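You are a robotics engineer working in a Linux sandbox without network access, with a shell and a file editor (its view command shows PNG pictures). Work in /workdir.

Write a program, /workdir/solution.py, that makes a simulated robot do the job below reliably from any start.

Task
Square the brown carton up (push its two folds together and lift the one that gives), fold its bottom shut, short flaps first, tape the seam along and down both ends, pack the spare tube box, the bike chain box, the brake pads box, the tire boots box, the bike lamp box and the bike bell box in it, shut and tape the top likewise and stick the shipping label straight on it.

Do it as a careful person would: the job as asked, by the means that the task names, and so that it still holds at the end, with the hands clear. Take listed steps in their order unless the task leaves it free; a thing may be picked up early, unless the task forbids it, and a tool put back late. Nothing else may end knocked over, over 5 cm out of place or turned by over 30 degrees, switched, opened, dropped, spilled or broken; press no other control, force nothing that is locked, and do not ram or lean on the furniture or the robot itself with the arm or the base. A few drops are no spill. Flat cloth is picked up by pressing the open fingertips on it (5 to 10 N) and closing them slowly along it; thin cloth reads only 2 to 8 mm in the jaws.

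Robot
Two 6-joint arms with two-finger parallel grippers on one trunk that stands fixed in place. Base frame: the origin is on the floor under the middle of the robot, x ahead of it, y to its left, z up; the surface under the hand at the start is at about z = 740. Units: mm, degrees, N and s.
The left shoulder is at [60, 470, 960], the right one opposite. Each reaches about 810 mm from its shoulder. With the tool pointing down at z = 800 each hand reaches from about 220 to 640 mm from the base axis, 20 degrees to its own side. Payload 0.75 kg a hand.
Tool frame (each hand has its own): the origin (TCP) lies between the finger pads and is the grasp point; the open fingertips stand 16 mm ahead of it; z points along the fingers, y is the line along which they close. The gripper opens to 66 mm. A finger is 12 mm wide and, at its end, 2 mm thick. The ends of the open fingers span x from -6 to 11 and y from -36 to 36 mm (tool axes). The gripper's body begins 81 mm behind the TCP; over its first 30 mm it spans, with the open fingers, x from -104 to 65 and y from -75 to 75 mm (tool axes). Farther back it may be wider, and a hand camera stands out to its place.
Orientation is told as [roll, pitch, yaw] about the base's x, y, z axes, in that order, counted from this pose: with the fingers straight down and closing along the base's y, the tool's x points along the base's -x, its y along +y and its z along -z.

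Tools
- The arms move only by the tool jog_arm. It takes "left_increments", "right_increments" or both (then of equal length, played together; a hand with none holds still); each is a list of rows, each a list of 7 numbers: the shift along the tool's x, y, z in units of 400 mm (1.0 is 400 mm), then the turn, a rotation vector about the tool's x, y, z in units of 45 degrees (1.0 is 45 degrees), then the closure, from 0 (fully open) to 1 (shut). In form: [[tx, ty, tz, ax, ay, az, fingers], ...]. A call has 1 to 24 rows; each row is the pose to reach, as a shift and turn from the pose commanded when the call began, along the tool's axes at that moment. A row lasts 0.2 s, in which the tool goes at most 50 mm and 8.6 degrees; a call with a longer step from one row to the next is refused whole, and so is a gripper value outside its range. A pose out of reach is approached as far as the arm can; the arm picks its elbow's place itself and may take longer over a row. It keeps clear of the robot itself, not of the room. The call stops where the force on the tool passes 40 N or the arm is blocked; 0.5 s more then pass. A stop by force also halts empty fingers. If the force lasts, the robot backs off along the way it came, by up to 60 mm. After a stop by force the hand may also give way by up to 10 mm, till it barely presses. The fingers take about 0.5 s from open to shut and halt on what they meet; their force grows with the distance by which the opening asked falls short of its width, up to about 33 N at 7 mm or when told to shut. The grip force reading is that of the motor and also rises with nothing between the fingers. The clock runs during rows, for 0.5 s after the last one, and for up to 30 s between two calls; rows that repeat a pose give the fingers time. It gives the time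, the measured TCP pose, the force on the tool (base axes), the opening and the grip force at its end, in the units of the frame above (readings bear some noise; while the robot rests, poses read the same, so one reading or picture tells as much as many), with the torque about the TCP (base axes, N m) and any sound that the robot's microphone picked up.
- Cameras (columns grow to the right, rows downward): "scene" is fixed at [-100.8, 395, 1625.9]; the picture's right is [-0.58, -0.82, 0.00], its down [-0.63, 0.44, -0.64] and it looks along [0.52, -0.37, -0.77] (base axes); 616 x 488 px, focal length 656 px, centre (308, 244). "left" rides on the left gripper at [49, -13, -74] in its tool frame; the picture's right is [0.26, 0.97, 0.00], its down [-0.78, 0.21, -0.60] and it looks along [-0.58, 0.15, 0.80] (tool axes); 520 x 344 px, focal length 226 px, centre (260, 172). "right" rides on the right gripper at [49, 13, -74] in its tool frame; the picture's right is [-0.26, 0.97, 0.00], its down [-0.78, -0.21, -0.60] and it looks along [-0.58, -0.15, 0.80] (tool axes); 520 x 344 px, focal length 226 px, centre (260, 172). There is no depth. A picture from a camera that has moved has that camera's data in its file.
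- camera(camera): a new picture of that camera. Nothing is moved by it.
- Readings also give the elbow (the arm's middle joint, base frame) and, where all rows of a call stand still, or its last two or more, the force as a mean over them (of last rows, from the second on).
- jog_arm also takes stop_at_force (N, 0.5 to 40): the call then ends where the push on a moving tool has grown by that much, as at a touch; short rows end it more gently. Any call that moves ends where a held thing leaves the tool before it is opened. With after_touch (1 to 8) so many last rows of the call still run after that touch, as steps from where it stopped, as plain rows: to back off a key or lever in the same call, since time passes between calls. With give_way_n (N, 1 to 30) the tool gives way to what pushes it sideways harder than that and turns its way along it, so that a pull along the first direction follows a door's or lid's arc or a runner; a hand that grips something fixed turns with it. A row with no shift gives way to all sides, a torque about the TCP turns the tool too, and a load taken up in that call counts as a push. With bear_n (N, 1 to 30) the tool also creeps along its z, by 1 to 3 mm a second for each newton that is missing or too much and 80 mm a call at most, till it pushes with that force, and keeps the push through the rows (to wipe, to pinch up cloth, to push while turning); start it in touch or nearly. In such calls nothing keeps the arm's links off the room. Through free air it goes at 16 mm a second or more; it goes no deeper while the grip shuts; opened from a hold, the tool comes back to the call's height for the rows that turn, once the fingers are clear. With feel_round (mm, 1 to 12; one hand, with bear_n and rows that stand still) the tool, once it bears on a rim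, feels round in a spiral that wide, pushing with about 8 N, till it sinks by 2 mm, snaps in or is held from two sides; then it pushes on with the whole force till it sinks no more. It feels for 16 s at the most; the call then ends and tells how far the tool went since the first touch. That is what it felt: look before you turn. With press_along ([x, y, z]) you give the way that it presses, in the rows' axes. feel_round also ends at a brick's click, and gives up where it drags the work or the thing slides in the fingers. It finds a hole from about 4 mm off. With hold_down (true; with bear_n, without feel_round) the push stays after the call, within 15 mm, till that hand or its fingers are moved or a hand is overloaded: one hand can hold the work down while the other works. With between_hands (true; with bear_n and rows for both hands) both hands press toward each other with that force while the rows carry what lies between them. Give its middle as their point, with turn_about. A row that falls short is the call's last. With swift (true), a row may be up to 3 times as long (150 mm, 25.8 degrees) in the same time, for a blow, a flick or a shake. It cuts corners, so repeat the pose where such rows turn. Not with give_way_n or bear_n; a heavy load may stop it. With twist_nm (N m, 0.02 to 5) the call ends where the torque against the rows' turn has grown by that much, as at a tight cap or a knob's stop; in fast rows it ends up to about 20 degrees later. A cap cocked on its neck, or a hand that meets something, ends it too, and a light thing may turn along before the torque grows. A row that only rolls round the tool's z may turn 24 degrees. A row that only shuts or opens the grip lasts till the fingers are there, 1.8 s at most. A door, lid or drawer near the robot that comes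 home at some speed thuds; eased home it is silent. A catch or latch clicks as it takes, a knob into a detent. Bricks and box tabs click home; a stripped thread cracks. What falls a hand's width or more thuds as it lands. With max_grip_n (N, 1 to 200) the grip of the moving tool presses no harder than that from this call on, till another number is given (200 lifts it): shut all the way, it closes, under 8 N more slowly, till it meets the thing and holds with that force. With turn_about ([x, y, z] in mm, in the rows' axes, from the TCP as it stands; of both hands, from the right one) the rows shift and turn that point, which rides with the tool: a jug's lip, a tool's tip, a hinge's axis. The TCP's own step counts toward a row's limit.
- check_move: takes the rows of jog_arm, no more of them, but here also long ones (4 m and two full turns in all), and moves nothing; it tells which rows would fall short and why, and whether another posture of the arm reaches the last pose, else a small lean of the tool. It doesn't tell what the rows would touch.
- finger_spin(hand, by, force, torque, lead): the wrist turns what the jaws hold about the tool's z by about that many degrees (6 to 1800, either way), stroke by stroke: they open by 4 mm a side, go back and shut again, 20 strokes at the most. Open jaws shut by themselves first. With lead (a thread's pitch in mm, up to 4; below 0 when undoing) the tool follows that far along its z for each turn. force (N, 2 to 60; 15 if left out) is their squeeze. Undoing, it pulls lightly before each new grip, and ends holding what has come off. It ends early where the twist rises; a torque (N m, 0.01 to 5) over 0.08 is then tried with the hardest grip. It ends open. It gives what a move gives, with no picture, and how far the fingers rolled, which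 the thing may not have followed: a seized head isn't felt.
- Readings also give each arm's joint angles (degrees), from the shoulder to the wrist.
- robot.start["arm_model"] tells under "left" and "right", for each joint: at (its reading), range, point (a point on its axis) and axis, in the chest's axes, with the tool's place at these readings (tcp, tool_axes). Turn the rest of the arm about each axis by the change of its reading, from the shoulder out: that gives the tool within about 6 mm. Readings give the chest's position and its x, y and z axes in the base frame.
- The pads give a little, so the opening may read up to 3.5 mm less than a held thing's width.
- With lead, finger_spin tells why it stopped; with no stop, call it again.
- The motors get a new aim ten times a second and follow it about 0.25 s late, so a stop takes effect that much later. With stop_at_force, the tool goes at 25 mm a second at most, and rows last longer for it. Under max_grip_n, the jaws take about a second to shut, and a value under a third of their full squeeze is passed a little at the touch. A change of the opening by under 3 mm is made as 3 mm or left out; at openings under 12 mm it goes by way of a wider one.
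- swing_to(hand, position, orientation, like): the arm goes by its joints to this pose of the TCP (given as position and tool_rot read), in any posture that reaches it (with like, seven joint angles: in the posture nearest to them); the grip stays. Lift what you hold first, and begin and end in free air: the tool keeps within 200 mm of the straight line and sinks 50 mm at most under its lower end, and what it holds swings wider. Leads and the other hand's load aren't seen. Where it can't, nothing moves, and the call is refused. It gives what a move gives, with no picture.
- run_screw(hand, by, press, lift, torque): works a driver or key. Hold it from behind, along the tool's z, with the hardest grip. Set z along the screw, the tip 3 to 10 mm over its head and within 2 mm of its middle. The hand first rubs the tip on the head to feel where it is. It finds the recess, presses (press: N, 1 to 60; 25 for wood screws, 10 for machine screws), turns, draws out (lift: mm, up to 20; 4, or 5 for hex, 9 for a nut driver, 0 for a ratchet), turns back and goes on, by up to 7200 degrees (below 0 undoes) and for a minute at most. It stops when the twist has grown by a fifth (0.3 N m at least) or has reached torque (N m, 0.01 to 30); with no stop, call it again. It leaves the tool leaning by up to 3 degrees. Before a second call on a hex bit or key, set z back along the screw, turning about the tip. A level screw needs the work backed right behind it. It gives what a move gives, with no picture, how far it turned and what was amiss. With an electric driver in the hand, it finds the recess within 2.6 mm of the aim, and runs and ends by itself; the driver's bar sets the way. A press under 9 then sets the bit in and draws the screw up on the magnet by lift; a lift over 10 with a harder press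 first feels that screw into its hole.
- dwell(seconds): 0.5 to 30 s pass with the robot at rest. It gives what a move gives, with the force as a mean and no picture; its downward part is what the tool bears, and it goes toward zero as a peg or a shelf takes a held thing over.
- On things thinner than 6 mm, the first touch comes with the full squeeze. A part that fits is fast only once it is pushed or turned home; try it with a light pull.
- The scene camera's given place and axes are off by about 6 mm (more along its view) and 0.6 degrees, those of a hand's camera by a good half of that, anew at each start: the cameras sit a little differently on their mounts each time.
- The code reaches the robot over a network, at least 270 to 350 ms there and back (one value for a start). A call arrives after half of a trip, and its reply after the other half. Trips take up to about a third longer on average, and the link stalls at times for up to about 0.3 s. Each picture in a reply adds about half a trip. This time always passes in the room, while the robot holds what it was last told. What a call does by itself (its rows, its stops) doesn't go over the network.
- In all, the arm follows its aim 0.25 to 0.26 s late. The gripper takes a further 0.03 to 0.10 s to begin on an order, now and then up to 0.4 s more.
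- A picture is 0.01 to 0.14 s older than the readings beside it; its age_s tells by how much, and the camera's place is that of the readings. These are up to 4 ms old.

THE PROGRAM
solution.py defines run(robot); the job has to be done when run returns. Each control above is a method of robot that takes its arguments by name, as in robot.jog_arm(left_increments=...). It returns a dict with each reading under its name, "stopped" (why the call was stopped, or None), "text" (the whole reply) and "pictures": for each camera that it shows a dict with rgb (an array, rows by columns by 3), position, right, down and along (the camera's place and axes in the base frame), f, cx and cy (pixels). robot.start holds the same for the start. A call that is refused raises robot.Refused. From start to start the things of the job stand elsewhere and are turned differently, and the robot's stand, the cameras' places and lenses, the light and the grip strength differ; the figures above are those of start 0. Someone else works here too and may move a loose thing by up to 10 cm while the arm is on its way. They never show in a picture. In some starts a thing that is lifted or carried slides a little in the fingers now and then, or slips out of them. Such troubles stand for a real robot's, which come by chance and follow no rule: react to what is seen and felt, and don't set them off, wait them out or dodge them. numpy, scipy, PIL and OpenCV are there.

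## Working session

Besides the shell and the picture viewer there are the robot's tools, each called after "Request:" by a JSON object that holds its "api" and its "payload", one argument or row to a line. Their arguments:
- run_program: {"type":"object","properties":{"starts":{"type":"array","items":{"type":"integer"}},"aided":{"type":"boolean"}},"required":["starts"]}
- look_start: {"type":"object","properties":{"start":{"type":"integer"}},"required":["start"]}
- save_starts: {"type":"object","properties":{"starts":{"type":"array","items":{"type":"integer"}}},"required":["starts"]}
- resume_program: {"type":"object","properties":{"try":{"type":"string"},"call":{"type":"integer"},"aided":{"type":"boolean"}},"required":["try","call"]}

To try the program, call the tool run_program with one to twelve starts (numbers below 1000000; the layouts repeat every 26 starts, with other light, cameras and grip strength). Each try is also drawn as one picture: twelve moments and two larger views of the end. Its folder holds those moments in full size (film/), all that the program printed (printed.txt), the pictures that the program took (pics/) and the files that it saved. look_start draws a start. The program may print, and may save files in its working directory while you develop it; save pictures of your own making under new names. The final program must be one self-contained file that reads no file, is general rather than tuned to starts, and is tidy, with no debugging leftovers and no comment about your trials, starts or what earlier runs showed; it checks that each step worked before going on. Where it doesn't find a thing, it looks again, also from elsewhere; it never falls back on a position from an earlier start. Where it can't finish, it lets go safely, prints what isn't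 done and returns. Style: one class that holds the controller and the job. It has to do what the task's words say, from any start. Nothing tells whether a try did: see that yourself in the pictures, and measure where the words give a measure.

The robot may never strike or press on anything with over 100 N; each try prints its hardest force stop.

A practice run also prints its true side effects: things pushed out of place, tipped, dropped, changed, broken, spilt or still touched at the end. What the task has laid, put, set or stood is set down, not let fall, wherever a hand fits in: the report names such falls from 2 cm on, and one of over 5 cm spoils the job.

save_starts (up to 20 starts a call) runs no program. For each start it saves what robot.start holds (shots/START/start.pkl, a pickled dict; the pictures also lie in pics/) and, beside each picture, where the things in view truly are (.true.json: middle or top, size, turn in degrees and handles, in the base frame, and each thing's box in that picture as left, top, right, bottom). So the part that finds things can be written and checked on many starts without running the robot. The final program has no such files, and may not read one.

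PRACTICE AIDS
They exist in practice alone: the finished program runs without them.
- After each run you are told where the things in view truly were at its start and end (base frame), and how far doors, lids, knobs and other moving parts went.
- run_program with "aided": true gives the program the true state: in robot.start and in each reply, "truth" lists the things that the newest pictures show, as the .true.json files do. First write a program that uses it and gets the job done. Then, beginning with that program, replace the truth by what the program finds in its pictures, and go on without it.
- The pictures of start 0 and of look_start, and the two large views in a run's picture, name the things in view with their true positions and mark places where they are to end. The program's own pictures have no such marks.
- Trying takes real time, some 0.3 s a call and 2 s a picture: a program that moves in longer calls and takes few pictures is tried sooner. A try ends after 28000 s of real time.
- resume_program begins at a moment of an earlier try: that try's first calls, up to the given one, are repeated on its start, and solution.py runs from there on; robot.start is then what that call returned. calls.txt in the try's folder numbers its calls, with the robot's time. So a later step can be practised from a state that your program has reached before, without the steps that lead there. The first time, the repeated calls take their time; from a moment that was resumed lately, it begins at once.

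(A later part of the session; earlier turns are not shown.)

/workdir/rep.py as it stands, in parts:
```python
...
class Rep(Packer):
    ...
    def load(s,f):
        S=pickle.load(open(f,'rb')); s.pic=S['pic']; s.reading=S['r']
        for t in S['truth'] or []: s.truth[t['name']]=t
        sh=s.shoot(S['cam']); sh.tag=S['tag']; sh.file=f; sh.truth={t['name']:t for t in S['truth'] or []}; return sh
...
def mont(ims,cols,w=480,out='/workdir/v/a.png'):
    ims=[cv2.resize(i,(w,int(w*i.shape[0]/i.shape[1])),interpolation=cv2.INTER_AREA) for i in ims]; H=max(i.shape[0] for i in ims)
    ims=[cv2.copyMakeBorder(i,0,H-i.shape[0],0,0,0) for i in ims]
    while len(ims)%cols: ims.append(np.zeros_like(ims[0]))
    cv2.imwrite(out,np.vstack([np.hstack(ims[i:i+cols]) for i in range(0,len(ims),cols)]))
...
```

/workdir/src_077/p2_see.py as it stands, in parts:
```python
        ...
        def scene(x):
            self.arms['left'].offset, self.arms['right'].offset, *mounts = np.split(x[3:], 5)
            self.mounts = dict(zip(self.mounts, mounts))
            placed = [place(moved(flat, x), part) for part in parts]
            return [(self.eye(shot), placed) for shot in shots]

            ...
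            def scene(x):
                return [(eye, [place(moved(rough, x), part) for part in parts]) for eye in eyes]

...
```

View /workdir/v/a.png

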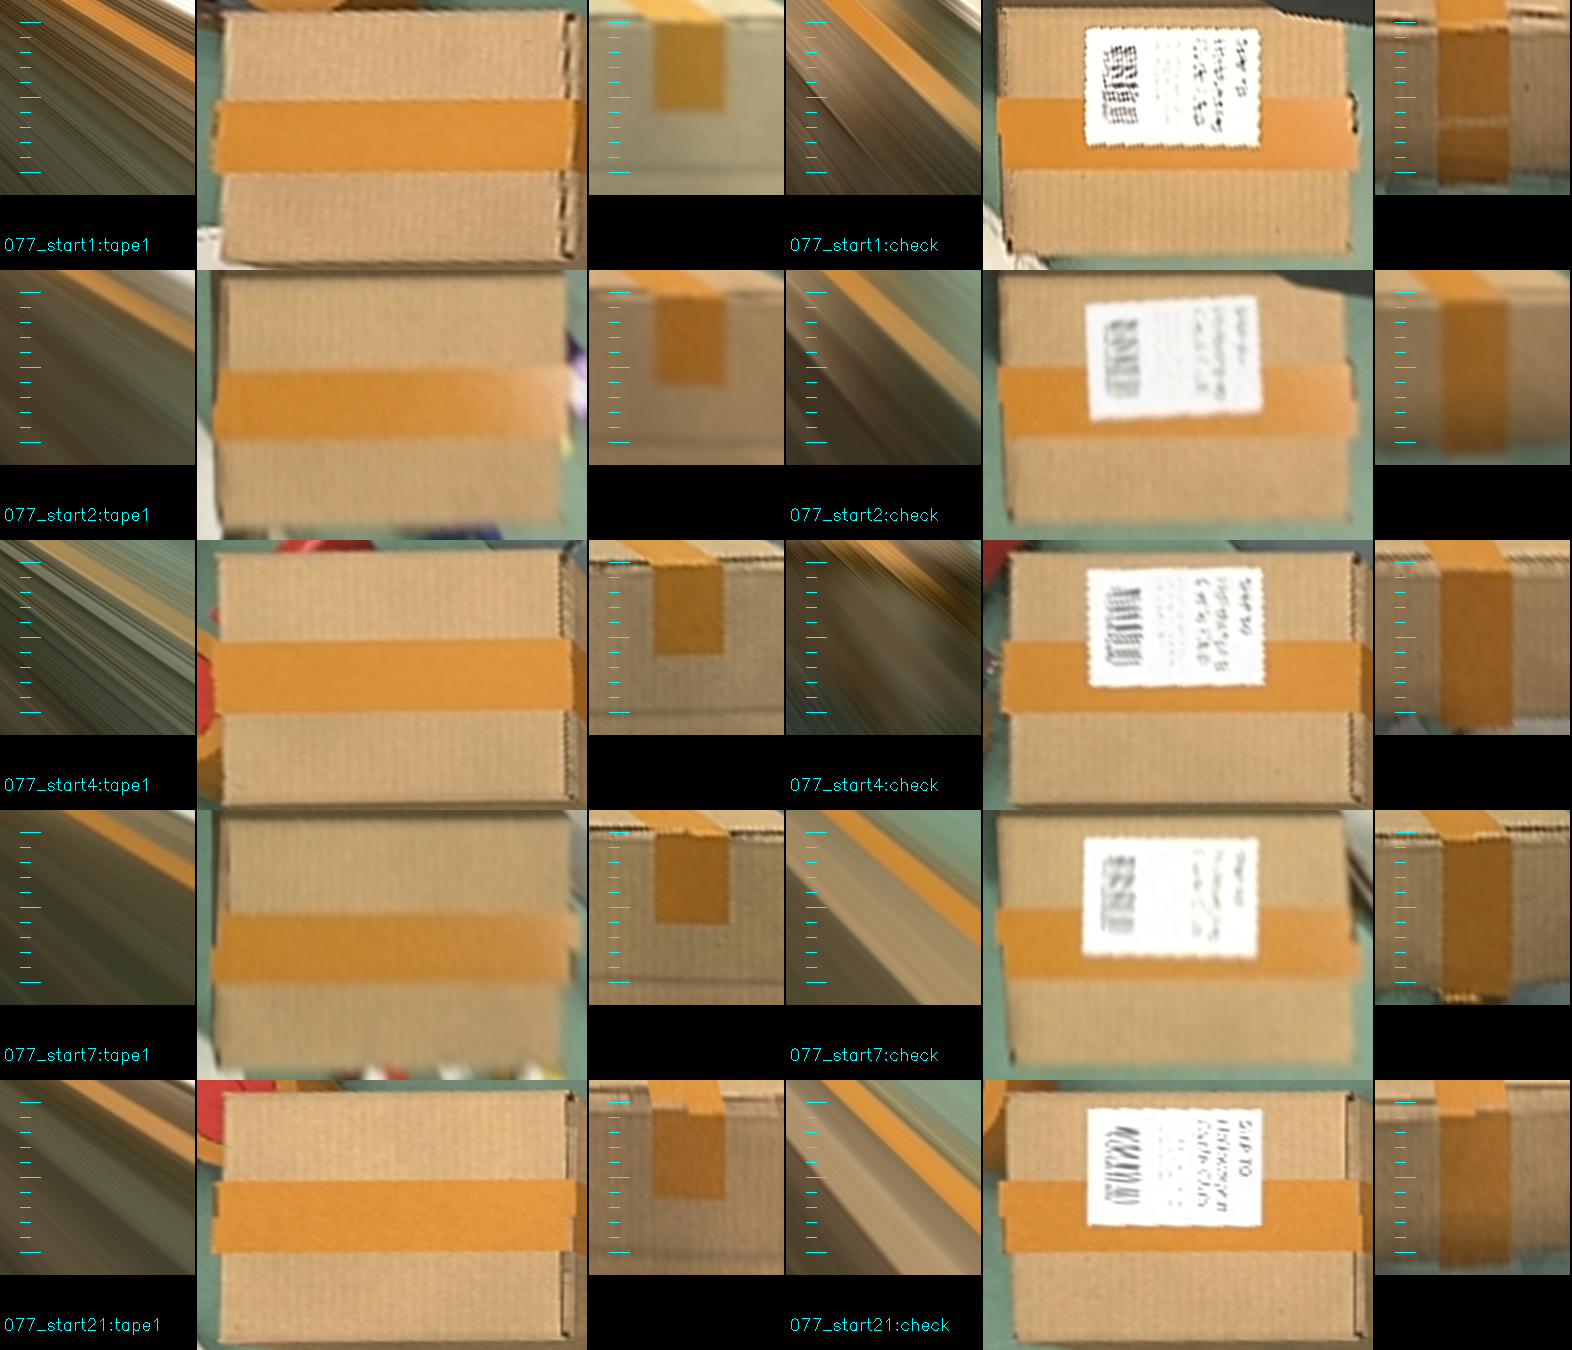

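View /workdir/runs/077_start21/film.png

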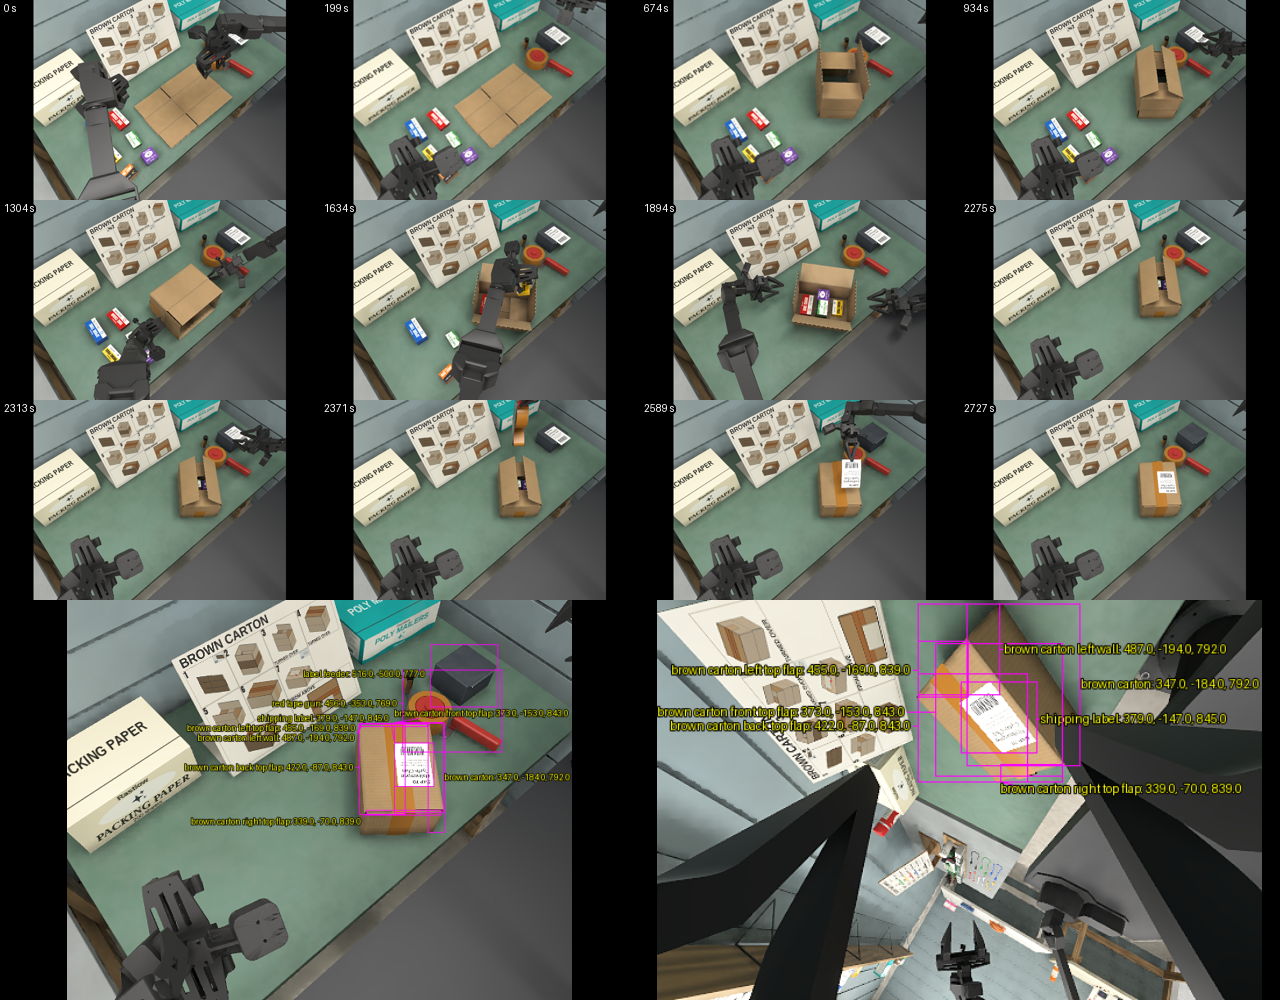

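```bash
cd /workdir; sed -n 1,112p src/p0_head.py
```

```text
"""Erects a carton, tapes its bottom, packs six boxes, tapes its top and labels it.

Poses are 4 x 4 matrices in the base frame (mm), angles are in degrees. The carton's pose is that of the middle of
its upper rim, with y along the seam and z out of the opening.
"""
import contextlib
import functools
import itertools
import math
from types import SimpleNamespace

import cv2
import numpy as np
from numpy.linalg import inv, norm
from scipy.ndimage import binary_closing, binary_erosion, binary_opening, correlate1d
from scipy.optimize import least_squares
from scipy.spatial.transform import Rotation

X, Y, Z = np.eye(3)
HANDS = ('left', 'right')
SIDE = {'left': 1, 'right': -1}
DOWN = np.diag([-1.0, 1.0, -1.0])
TABLE = 740.0

# The arms: joint ranges, and how their joints sag, stick and yield (degrees per N m; degrees; degrees per N m).
RANGE = np.array([[-175, 175], [-104, 70], [2, 178], [-175, 175], [-105, 126], [-175, 175.0]])
SAG = np.array([0, 0.14, 0.12, 0.9, 0.55, 3])
PLAY = np.array([0.15, 0.72, 0.4, 0.25, 0.27, 0.25])
YIELD = np.array([0.87, 0.25, 0.2, 0.8, 0.3, 3])
TIP = np.array([4, 0, 16.0])

# The carton: half its outer width and length, the walls' height, the flaps' depth.
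HALF_W, HALF_L, WALL, FLAP = 83.0, 118.0, 101.0, 80.0
CARTON = ('walls', 'short flaps', 'long flaps', 'load')
# The sides of its flaps, the short ones first, and the angles at which they rest: 0 is upright and 90 shut.
SIDES = (Y, -Y, X, -X)
SPLAYED, TUCKED, FOLDED = -46, 100, 52
# Squaring it up, stage by stage: the squeeze, how far it is opened, rocked up and slid, and the hands' tilts.
SQUARING = ((8, 25), (6, 45), (3, 60, 0, 15, (29, 33)), (3, 75, 0, 40, (34, 42)), (3, 85, 0, 70, (45, 48)),
            (2, 92, 0, 80, (48, 50)), (2, 95, 8, 80, (52, 52)), (2, 100, 18, 70, (55, 55)), (2, 110, 25, 70, (55, 55)),
            (2, 120, 32, 70, (55, 55)), (2, 130, 38, 70, (55, 55)), (2, 137, 42, 70, (55, 55)))

# The tape gun as it lies on its side: x from the handle to the roller, y toward the tape's tail, z up.
ROLLER = np.array([141.5, -50.5, 0])
ROLLER_R = 12.0
GUN_Z = TABLE + 29
GRIP_X, GRIP_Z = -40.0, -4.0
TAB = 40.0
# Its course: the roller's place along and over the seam and the gun's nod, from the far end to the near one.
END, FAR, NEAR = HALF_L + ROLLER_R, 36, -60
COURSE = [(-END - 45, 60, 5), (-END - 20, -24, FAR), (-END, -24, FAR), (-END, 0, FAR - 6), (-HALF_L, 12, 15), (-20, 12, -20),
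          (HALF_L - 15, 12, -45), (END, -40, NEAR), (END, -40, -25), (END + 30, -30, -25), (END + 30, 60, -25)]

# The label: its length and width, and its height on the feeder. Its x points from its free end onto the feeder.
LABEL = (114.0, 76.0)
LABEL_Z = TABLE + 75
LABEL_X = -33.0

BOXES = {'spare tube box': (105, 50, 40), 'bike chain box': (100, 52, 24), 'brake pads box': (75, 45, 22),
         'tire boots box': (70, 40, 22), 'bike lamp box': (60, 45, 35), 'bike bell box': (55, 52, 38)}
BOX_PAINTS = dict(zip(BOXES, ('blue', 'red', 'yellow', 'green', 'orange', 'purple')))
# Where each box goes, in this order: across and along the carton, and what it stands on, from the rim. Flat boxes
# lie at the ends and the rest in the middle, so that the short flaps can swing far in.
STOWAGE = {'bike chain box': (14, 66, -96), 'brake pads box': (20, -64, -96), 'spare tube box': (8, 0, -99),
           'bike bell box': (42, 0, -59), 'bike lamp box': (-23, 0, -59), 'tire boots box': (-28, 0, -24)}

# Colours in the plane of log(red / green) and log(blue / green): direction and its spread, least and most distance.
PAINTS = {'table': (-142, 24, 0.13, 0.37), 'card': (-60, 16, 0.25, 0.62), 'orange': (-58, 17, 0.6, 9),
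          'red': (-5, 22, 0.3, 9), 'yellow': (-88, 12, 0.28, 9), 'green': (-135, 22, 0.42, 9), 'blue': (133, 24, 0.3, 9),
          'purple': (60, 22, 0.3, 9), 'white': (0, 181, 0, 0.12)}
CARD = ('card', 'orange')
TABLE_TINT, CARD_TINT, CASTS = (-0.19, -0.15), (0.19, -0.33), np.linspace(-0.2, 0.2, 41)

# The postures from which each arm looks over the table; they differ in every joint, to tell the joints' errors apart.
SURVEY = np.array([[43, 46, 41, 26, 99, 33], [78, 52, 34, -22, 97, 67], [21, -6, 147, -90, -49, 146],
                   [20, 24, 90, -125, -73, -123], [35, -11, 131, 32, 34, -55], [83, -7, 134, -78, 44, -93],
                   [52, 43, 47, -15, 76, -147], [34, 23, 64, -36, 74, -157], [29, 4, 88, -35, 94, -80.0]])
WATCH = np.array([4, -41, 124, 24, 68, -110.0])


# ---------------------------------------------------------------------------------------------------- geometry

def cos_sin(angle):
    return math.cos(math.radians(angle)), math.sin(math.radians(angle))


def rx(angle):
    c, s = cos_sin(angle)
    return np.array([[1, 0, 0], [0, c, -s], [0, s, c]])


def ry(angle):
    c, s = cos_sin(angle)
    return np.array([[c, 0, s], [0, 1, 0], [-s, 0, c]])


def rz(angle):
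    c, s = cos_sin(angle)
    return np.array([[c, -s, 0], [s, c, 0], [0, 0, 1]])


def rot(vector):
    return Rotation.from_rotvec(vector, degrees=True).as_matrix()


def rotvec(R):
    return Rotation.from_matrix(R).as_rotvec(degrees=True)


def wrap(angle, period=360):
    return (angle + period / 2) % period - period / 2
```

```bash
cd /workdir && cat t31.py | head -30; ls v | head -40; cat rep.py | head -50
```

```text
from faces import *
ims=[]
for run in sys.argv[1:]:
    L=open(f'/workdir/runs/{run}/log.txt').read(); n=int(re.findall('SAVED tape1 call (\\d+)',L)[0]); m=int(re.findall('SAVED over call (\\d+)',L)[0])
    V=[(s,h) for s,h in views(run,n,m) if h.camera=='right']
    for s,h in (V[0],V[-1]):
        c=project(h,s.eye(h),place(s.carton,[0,0,-50])[None])[0].astype(int); im=np.pad(h.rgb[:,:,::-1].astype('u1'),((70,70),(70,70),(0,0)))[c[1]:c[1]+140,c[0]:c[0]+140]; ims.append(cv2.resize(im,(380,380),interpolation=cv2.INTER_CUBIC))
mont(ims,4,380)
a.png
b.png
m0.png
m1.png
m1.txt
m2.png
m2.txt
# offline replay of pickled shots
import glob,time,sys
from devjob import *
class Rep(Packer):
    def __init__(s,st=21):
        class R: Refused=KeyError; start=pickle.load(open('/workdir/shots/%d/start.pkl'%(st%26),'rb'))
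        Packer.__init__(s,R); s.truth={}
    def call(s,name,**k): return {'pictures':{k['camera']:s.pic}}
    fits=[]
    def note_fit(s,a,share,x): s.fits.append((a,round(float(share),2)))
    def load(s,f):
        S=pickle.load(open(f,'rb')); s.pic=S['pic']; s.reading=S['r']
        for t in S['truth'] or []: s.truth[t['name']]=t
        sh=s.shoot(S['cam']); sh.tag=S['tag']; sh.file=f; sh.truth={t['name']:t for t in S['truth'] or []}; return sh
COL={'table':(0,90,0),'card':(60,110,160),'orange':(0,140,255),'red':(0,0,255),'yellow':(0,255,255),'green':(0,255,0),'blue':(255,0,0),'purple':(255,0,160),'white':(255,255,255)}
def classes(sh):
    im=np.full(sh.rgb.shape,70,'u1')
    for p in COL: im[painted(sh,[p])]=COL[p]
    im[sh.hidden]=im[sh.hidden]//2+np.uint8([60,0,60]); return im
def drawn(s,sh,parts,k=2):
    im=sh.rgb[:,:,::-1].astype('u1'); im[sh.hidden]=im[sh.hidden]//2+np.uint8([50,0,50]); im=cv2.resize(im,None,fx=k,fy=k,interpolation=cv2.INTER_CUBIC); eye=s.eye(sh)
    for P in parts:
        w,n=outline(sh,eye,P)
        for u in project(sh,eye,w@np.vstack(P)): cv2.circle(im,tuple(np.int32(((u+.5)*k-.5)*16)),16,(255,255,0),-1,cv2.LINE_AA,4)
    return im
def mont(ims,cols,w=480,out='/workdir/v/a.png'):
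    ims=[cv2.resize(i,(w,int(w*i.shape[0]/i.shape[1])),interpolation=cv2.INTER_AREA) for i in ims]; H=max(i.shape[0] for i in ims)
    ims=[cv2.copyMakeBorder(i,0,H-i.shape[0],0,0,0) for i in ims]
    while len(ims)%cols: ims.append(np.zeros_like(ims[0]))
    cv2.imwrite(out,np.vstack([np.hstack(ims[i:i+cols]) for i in range(0,len(ims),cols)]))
def survey(st,run='071'):
    s=Rep(st); C=pickle.load(open(f'/workdir/runs/{run}_start{st}/cal.pkl','rb')); s.mounts=C['mounts']; s.casts=C['casts']; s.flat=C['flat']
    for h in HANDS: s.arms[h].offset=C['off'][h]
    shots=[s.load(f) for f in sorted(glob.glob(f'/workdir/runs/{run}_start{st}/shot_*.pkl'))]
    return s,[h for h in shots if h.tag!='park' or h.camera=='scene']

def reload(f):
    """a Rep with the state at that shot, and the shot"""
    S=pickle.load(open(f,'rb')); s=Rep(); s.__dict__.update(S['state']); sh=s.load(f); return s,sh
def files(run,tag='',cam=''):
    return [f for f in sorted(glob.glob(f'/workdir/runs/{run}*/shot_*{cam}.pkl')) if tag in pickle.load(open(f,'rb'))['tag']]
```

```bash
cd /workdir
cat > t40.py <<'EOF'
from rep import *
best=[]
for f in glob.glob('/workdir/runs/077_start*/shot_*_left.pkl')[::1]+glob.glob('/workdir/runs/077_start*/shot_*_right.pkl'):
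    S=pickle.load(open(f,'rb')); im=S['pic']['rgb'].astype(int)
    w=((im.min(2)>185)&(im[...,0]>=im[...,2])).mean()
    sharp=cv2.Laplacian(im.astype('u1'),cv2.CV_32F).std()
    best.append((w,sharp,f,S['tag']))
best=[b for b in best if 'survey' not in b[3] or 1]
best.sort(key=lambda b:-b[0]*min(b[1],25))
ims=[]
seen=set()
for w,sh,f,t in best:
    k=(f.split('/')[-2],t)
    if k in seen: continue
    seen.add(k); print(round(w,2),round(sh),f[14:],t); ims.append(pickle.load(open(f,'rb'))['pic']['rgb'][:,:,::-1].astype('u1'))
    if len(ims)==9: break
mont(ims,3,400)
EOF
python3 t40.py | head -12
```

```text
0.34 22 077_start3/shot_0607_left.pkl hover<move_box
0.26 31 077_start13/shot_0786_left.pkl find_carton<fold
0.22 31 077_start13/shot_0369_left.pkl find_carton<carry
0.26 20 077_start3/shot_0609_left.pkl box_stays<hover
0.2 39 077_start9/shot_0574_left.pkl hover<move_box
0.21 23 077_start3/shot_0036_left.pkl survey
0.19 31 077_start13/shot_0154_left.pkl find_carton<approach
0.18 30 077_start4/shot_0652_left.pkl hover<move_box
0.17 44 077_start5/shot_0596_left.pkl box_stays<hover
```

View /workdir/v/a.png

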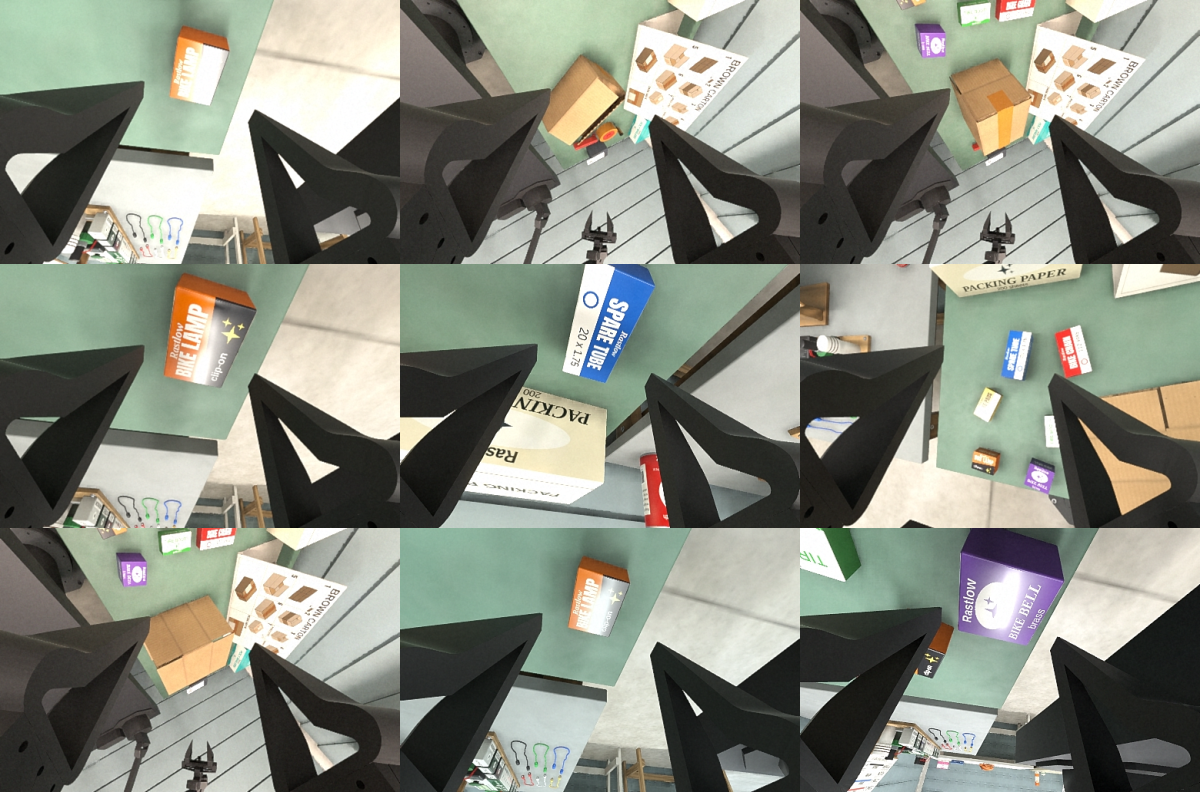

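```bash
cd /workdir && cat > t41.py <<'EOF'
import cv2,numpy as np,glob,pickle
F=sorted(glob.glob('shots/*/pics/*scene.png'))
ref=cv2.imread('shots/21/pics/000_scene.png'); 
K=616/505
src=np.float32([[172-67,659-600],[315-67,598-600],[362-67,697-600],[232-67,778-600]])*K
W,H=1100,800
H0=cv2.getPerspectiveTransform(src,np.float32([[40,40],[W-40,40],[W-40,H-40],[40,H-40]]))
R=cv2.warpPerspective(ref,H0,(W,H),flags=cv2.INTER_CUBIC)
sift=cv2.SIFT_create(); up=lambda im:cv2.resize(im,None,fx=2,fy=2,interpolation=cv2.INTER_CUBIC)
m=np.zeros((976,1232),'u1'); cv2.fillConvexPoly(m,np.int32(src*2),255); k0,d0=sift.detectAndCompute(up(ref),m)
acc=np.zeros((H,W,3)); n=0; g=lambda im:cv2.resize(cv2.cvtColor(im,cv2.COLOR_BGR2GRAY),None,fx=.25,fy=.25,interpolation=cv2.INTER_AREA).astype('f4')
for f in F:
    im=cv2.imread(f); k,d=sift.detectAndCompute(up(im),None)
    M=[a for a,b in cv2.BFMatcher().knnMatch(d0,d,k=2) if a.distance<.75*b.distance]
    if len(M)<15: continue
    h,_=cv2.findHomography(np.float32([k[a.trainIdx].pt for a in M])/2,np.float32([k0[a.queryIdx].pt for a in M])/2,cv2.RANSAC,1)
    w=cv2.warpPerspective(im,H0@h,(W,H),flags=cv2.INTER_LANCZOS4)
    mask=np.zeros((H//4,W//4),'u1'); mask[90:185,130:262]=1
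    try: c,e=cv2.findTransformECC(g(R),g(w),np.eye(3,dtype='f4'),cv2.MOTION_HOMOGRAPHY,(3,50,1e-5),mask,1)
    except Exception: continue
    if c<.9: continue
    S=np.diag([4,4,1.]); w=cv2.warpPerspective(w,S@e@np.linalg.inv(S),(W,H),flags=cv2.INTER_LINEAR|cv2.WARP_INVERSE_MAP); acc+=w; n+=1
a=acc/n; a=a+1.6*(a-cv2.GaussianBlur(a,(0,0),4)); print(n); cv2.imwrite('v/a.png',np.clip(a,0,255))
EOF
python3 t41.py 2>&1 | head
```

```text
[ WARN:0@18.209] global loadsave.cpp:1063 imwrite_ Unsupported depth image for selected encoder is fallbacked to CV_8U.
33
```

View /workdir/v/a.png

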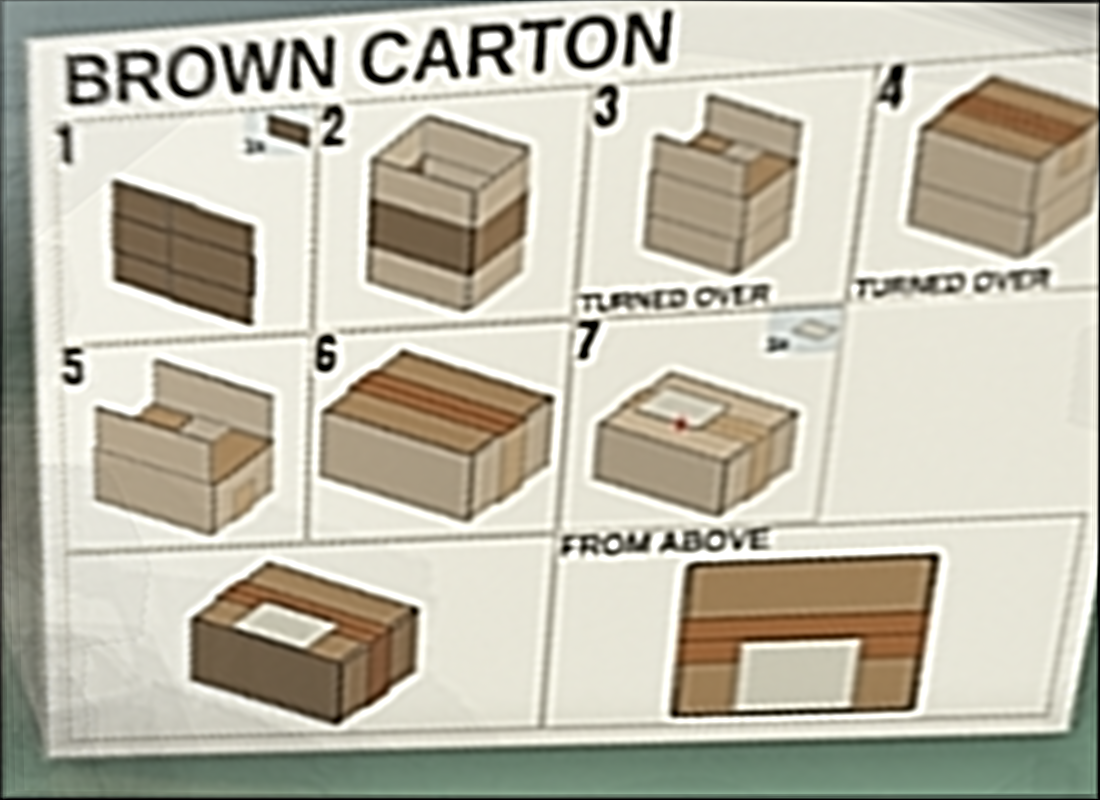

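```bash
cd /workdir && cat > snd.py <<'EOF'
import sys,glob,re
for d in sorted(glob.glob('runs/'+sys.argv[1]),key=lambda d:int(d.split('start')[1])):
    out=''
    for l in open(d+'/log.txt'):
        if l.startswith('== '): step=l.split()[1]; out+=' | '+step+' ' if 'tape' in step else ''
        if l.startswith('TROUBLE') and 'tape' in step: out+='!'
        if l[0]=='#' or 'heard' in l:
            s=''.join({'rip':'r','snap':'S'}.get(w,'['+step+':'+w+']') for w in re.findall(r'\b(rip|snap|thud|click|crack|tear\w*)\b',l))
            out+=s or ('.' if ' roll ' in l else '')
    print(d[5:],out)
EOF
python3 snd.py '077_*' | head -14; awk '/== tape1/,/SAVED tape1/' runs/077_start21/log.txt | grep -E 'held|TROUBLE|see |put_gun|retreat|roll' | cut -c1-150 | head -22
```

```text
077_start1  | tape1 ..rrr..rrrr.rrrrrrr....rr.rS..... | tape2 ..rrr..rrrrr.rrrrrr.....rr.r...S..
077_start2  | tape1 ..rr...rrrrr.rrrrrrr....rr.rS..... | tape2 ..rr...rrrrr.rrrrrr.....rr.r.....S
077_start3  | tape1 ..rr...rrrrr.rrrrrr....rr.......S | tape2 ..rr...rrrrr.rrrrrr....r.r......S
077_start4  | tape1 ..rrr...rrrrr.rrrrrr....rr..rS.... | tape2 ..rrr...rrrr.rrrrrrr....r.r..S....
077_start5  | tape1 ..rr...rrrrrrrrrrr....r..r.S.... | tape2 ..rr....rrrrrrrrrrr....r..rS.....
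077_start7  | tape1 ..rr..rrrrrr.rrrrrr....rrr......S | tape2 ..rr...rrrrr.rrrrrr....rr..S.....
077_start9  | tape1 ..rrr..rrrrrrrrrrr....r..r.S.... | tape2 ..rrrr..rrrrrrrrrrr....rrr.S.....
077_start10  | tape1 ..rrr..rrrr.rrrrrrr....rr.r.....S | tape2 ..rr...rrrr.rrrrrrr....r..r.....rS
077_start11  | tape1 ..rr...rrrrr.rrrrrrr....r.r......S | tape2 ..rrr...rrrrrrrrrrr....r..r..S...
077_start12  | tape1 ..rr...rrrrrrrrrrrr....r..r.....S | tape2 ..rr...rrrrr.rrrrrr.....r..r.....S
077_start13  | tape1 ..rr...rrrrr.rrrrrr.r...r.r.S..... | tape2 ..rr...rrrrr.rrrrrr....r..r.....S
077_start21  | tape1 ..rr..!S..rr...rrrrr.rrrrrrr....r..r.S.... | tape2 !..rr...rrrrr.rrrrrr.....rr.r.....S
#284 bend roller[-110 -314 -99]g21.7 T0.19
#285 bend roller[-110 -314 -99]g21.7 T0.22
#286 bend roller[-115 -312 74]g21.7 T0.27
   fit look_at_gun<take_gun held 0.55 [-0.1 -0.6  2.  -0.1  0.3]
#288 bend roller[-197 -347 -1]g21.7 T0.09
#289 bend roller[-208 -380 9]g21.7 T0.31
#290 bend roller[-1 -175 59]g21.7 T0.26
#296 roll roller[-1 -150 -23]g21.7 T0.37
   fit look_at_gun<tape held 0.41 [ 2.6 -0.4  5.2 -0.3  0.1]
#298 roll roller[1 -130 -30]g21.7 T0.18
#299 roll roller[4 -117 -28]g22.8 T1.27 rip
#300 roll roller[5 -116 3]g22.8 T0.91 rip
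#301 roll roller[7 -105 17]g22.0 T0.32
#302 roll roller[1 -104 14]g22.0 T0.25
   fit look_at_gun<tape held 0.25 [-0.6 -0.7  2.4 -3.3  1.8]
TROUBLE 303 the tape gun does not sit well in the fingers ['seal', 'tape', 'look_at_gun']
  see 304 trouble kbf=90 fbf=90 off [-0.9  0.4 -0.5  0.8] 0.7 gun [0.1 1.6 0.7] 0.5
#305 retreat l[334 -46 925]e[2 -2 0]F[0 -2 4] roller[1 -104 14]g22.0 T0.29
#309 bend roller[130 43 384]g21.7 T0.53 snap
#310 bend roller[-205 -336 -46]g21.7 T0.41
#311 bend roller[-134 -360 95]g21.7 T0.17
#312 bend roller[-108 -315 71]g21.7 T0.11
```

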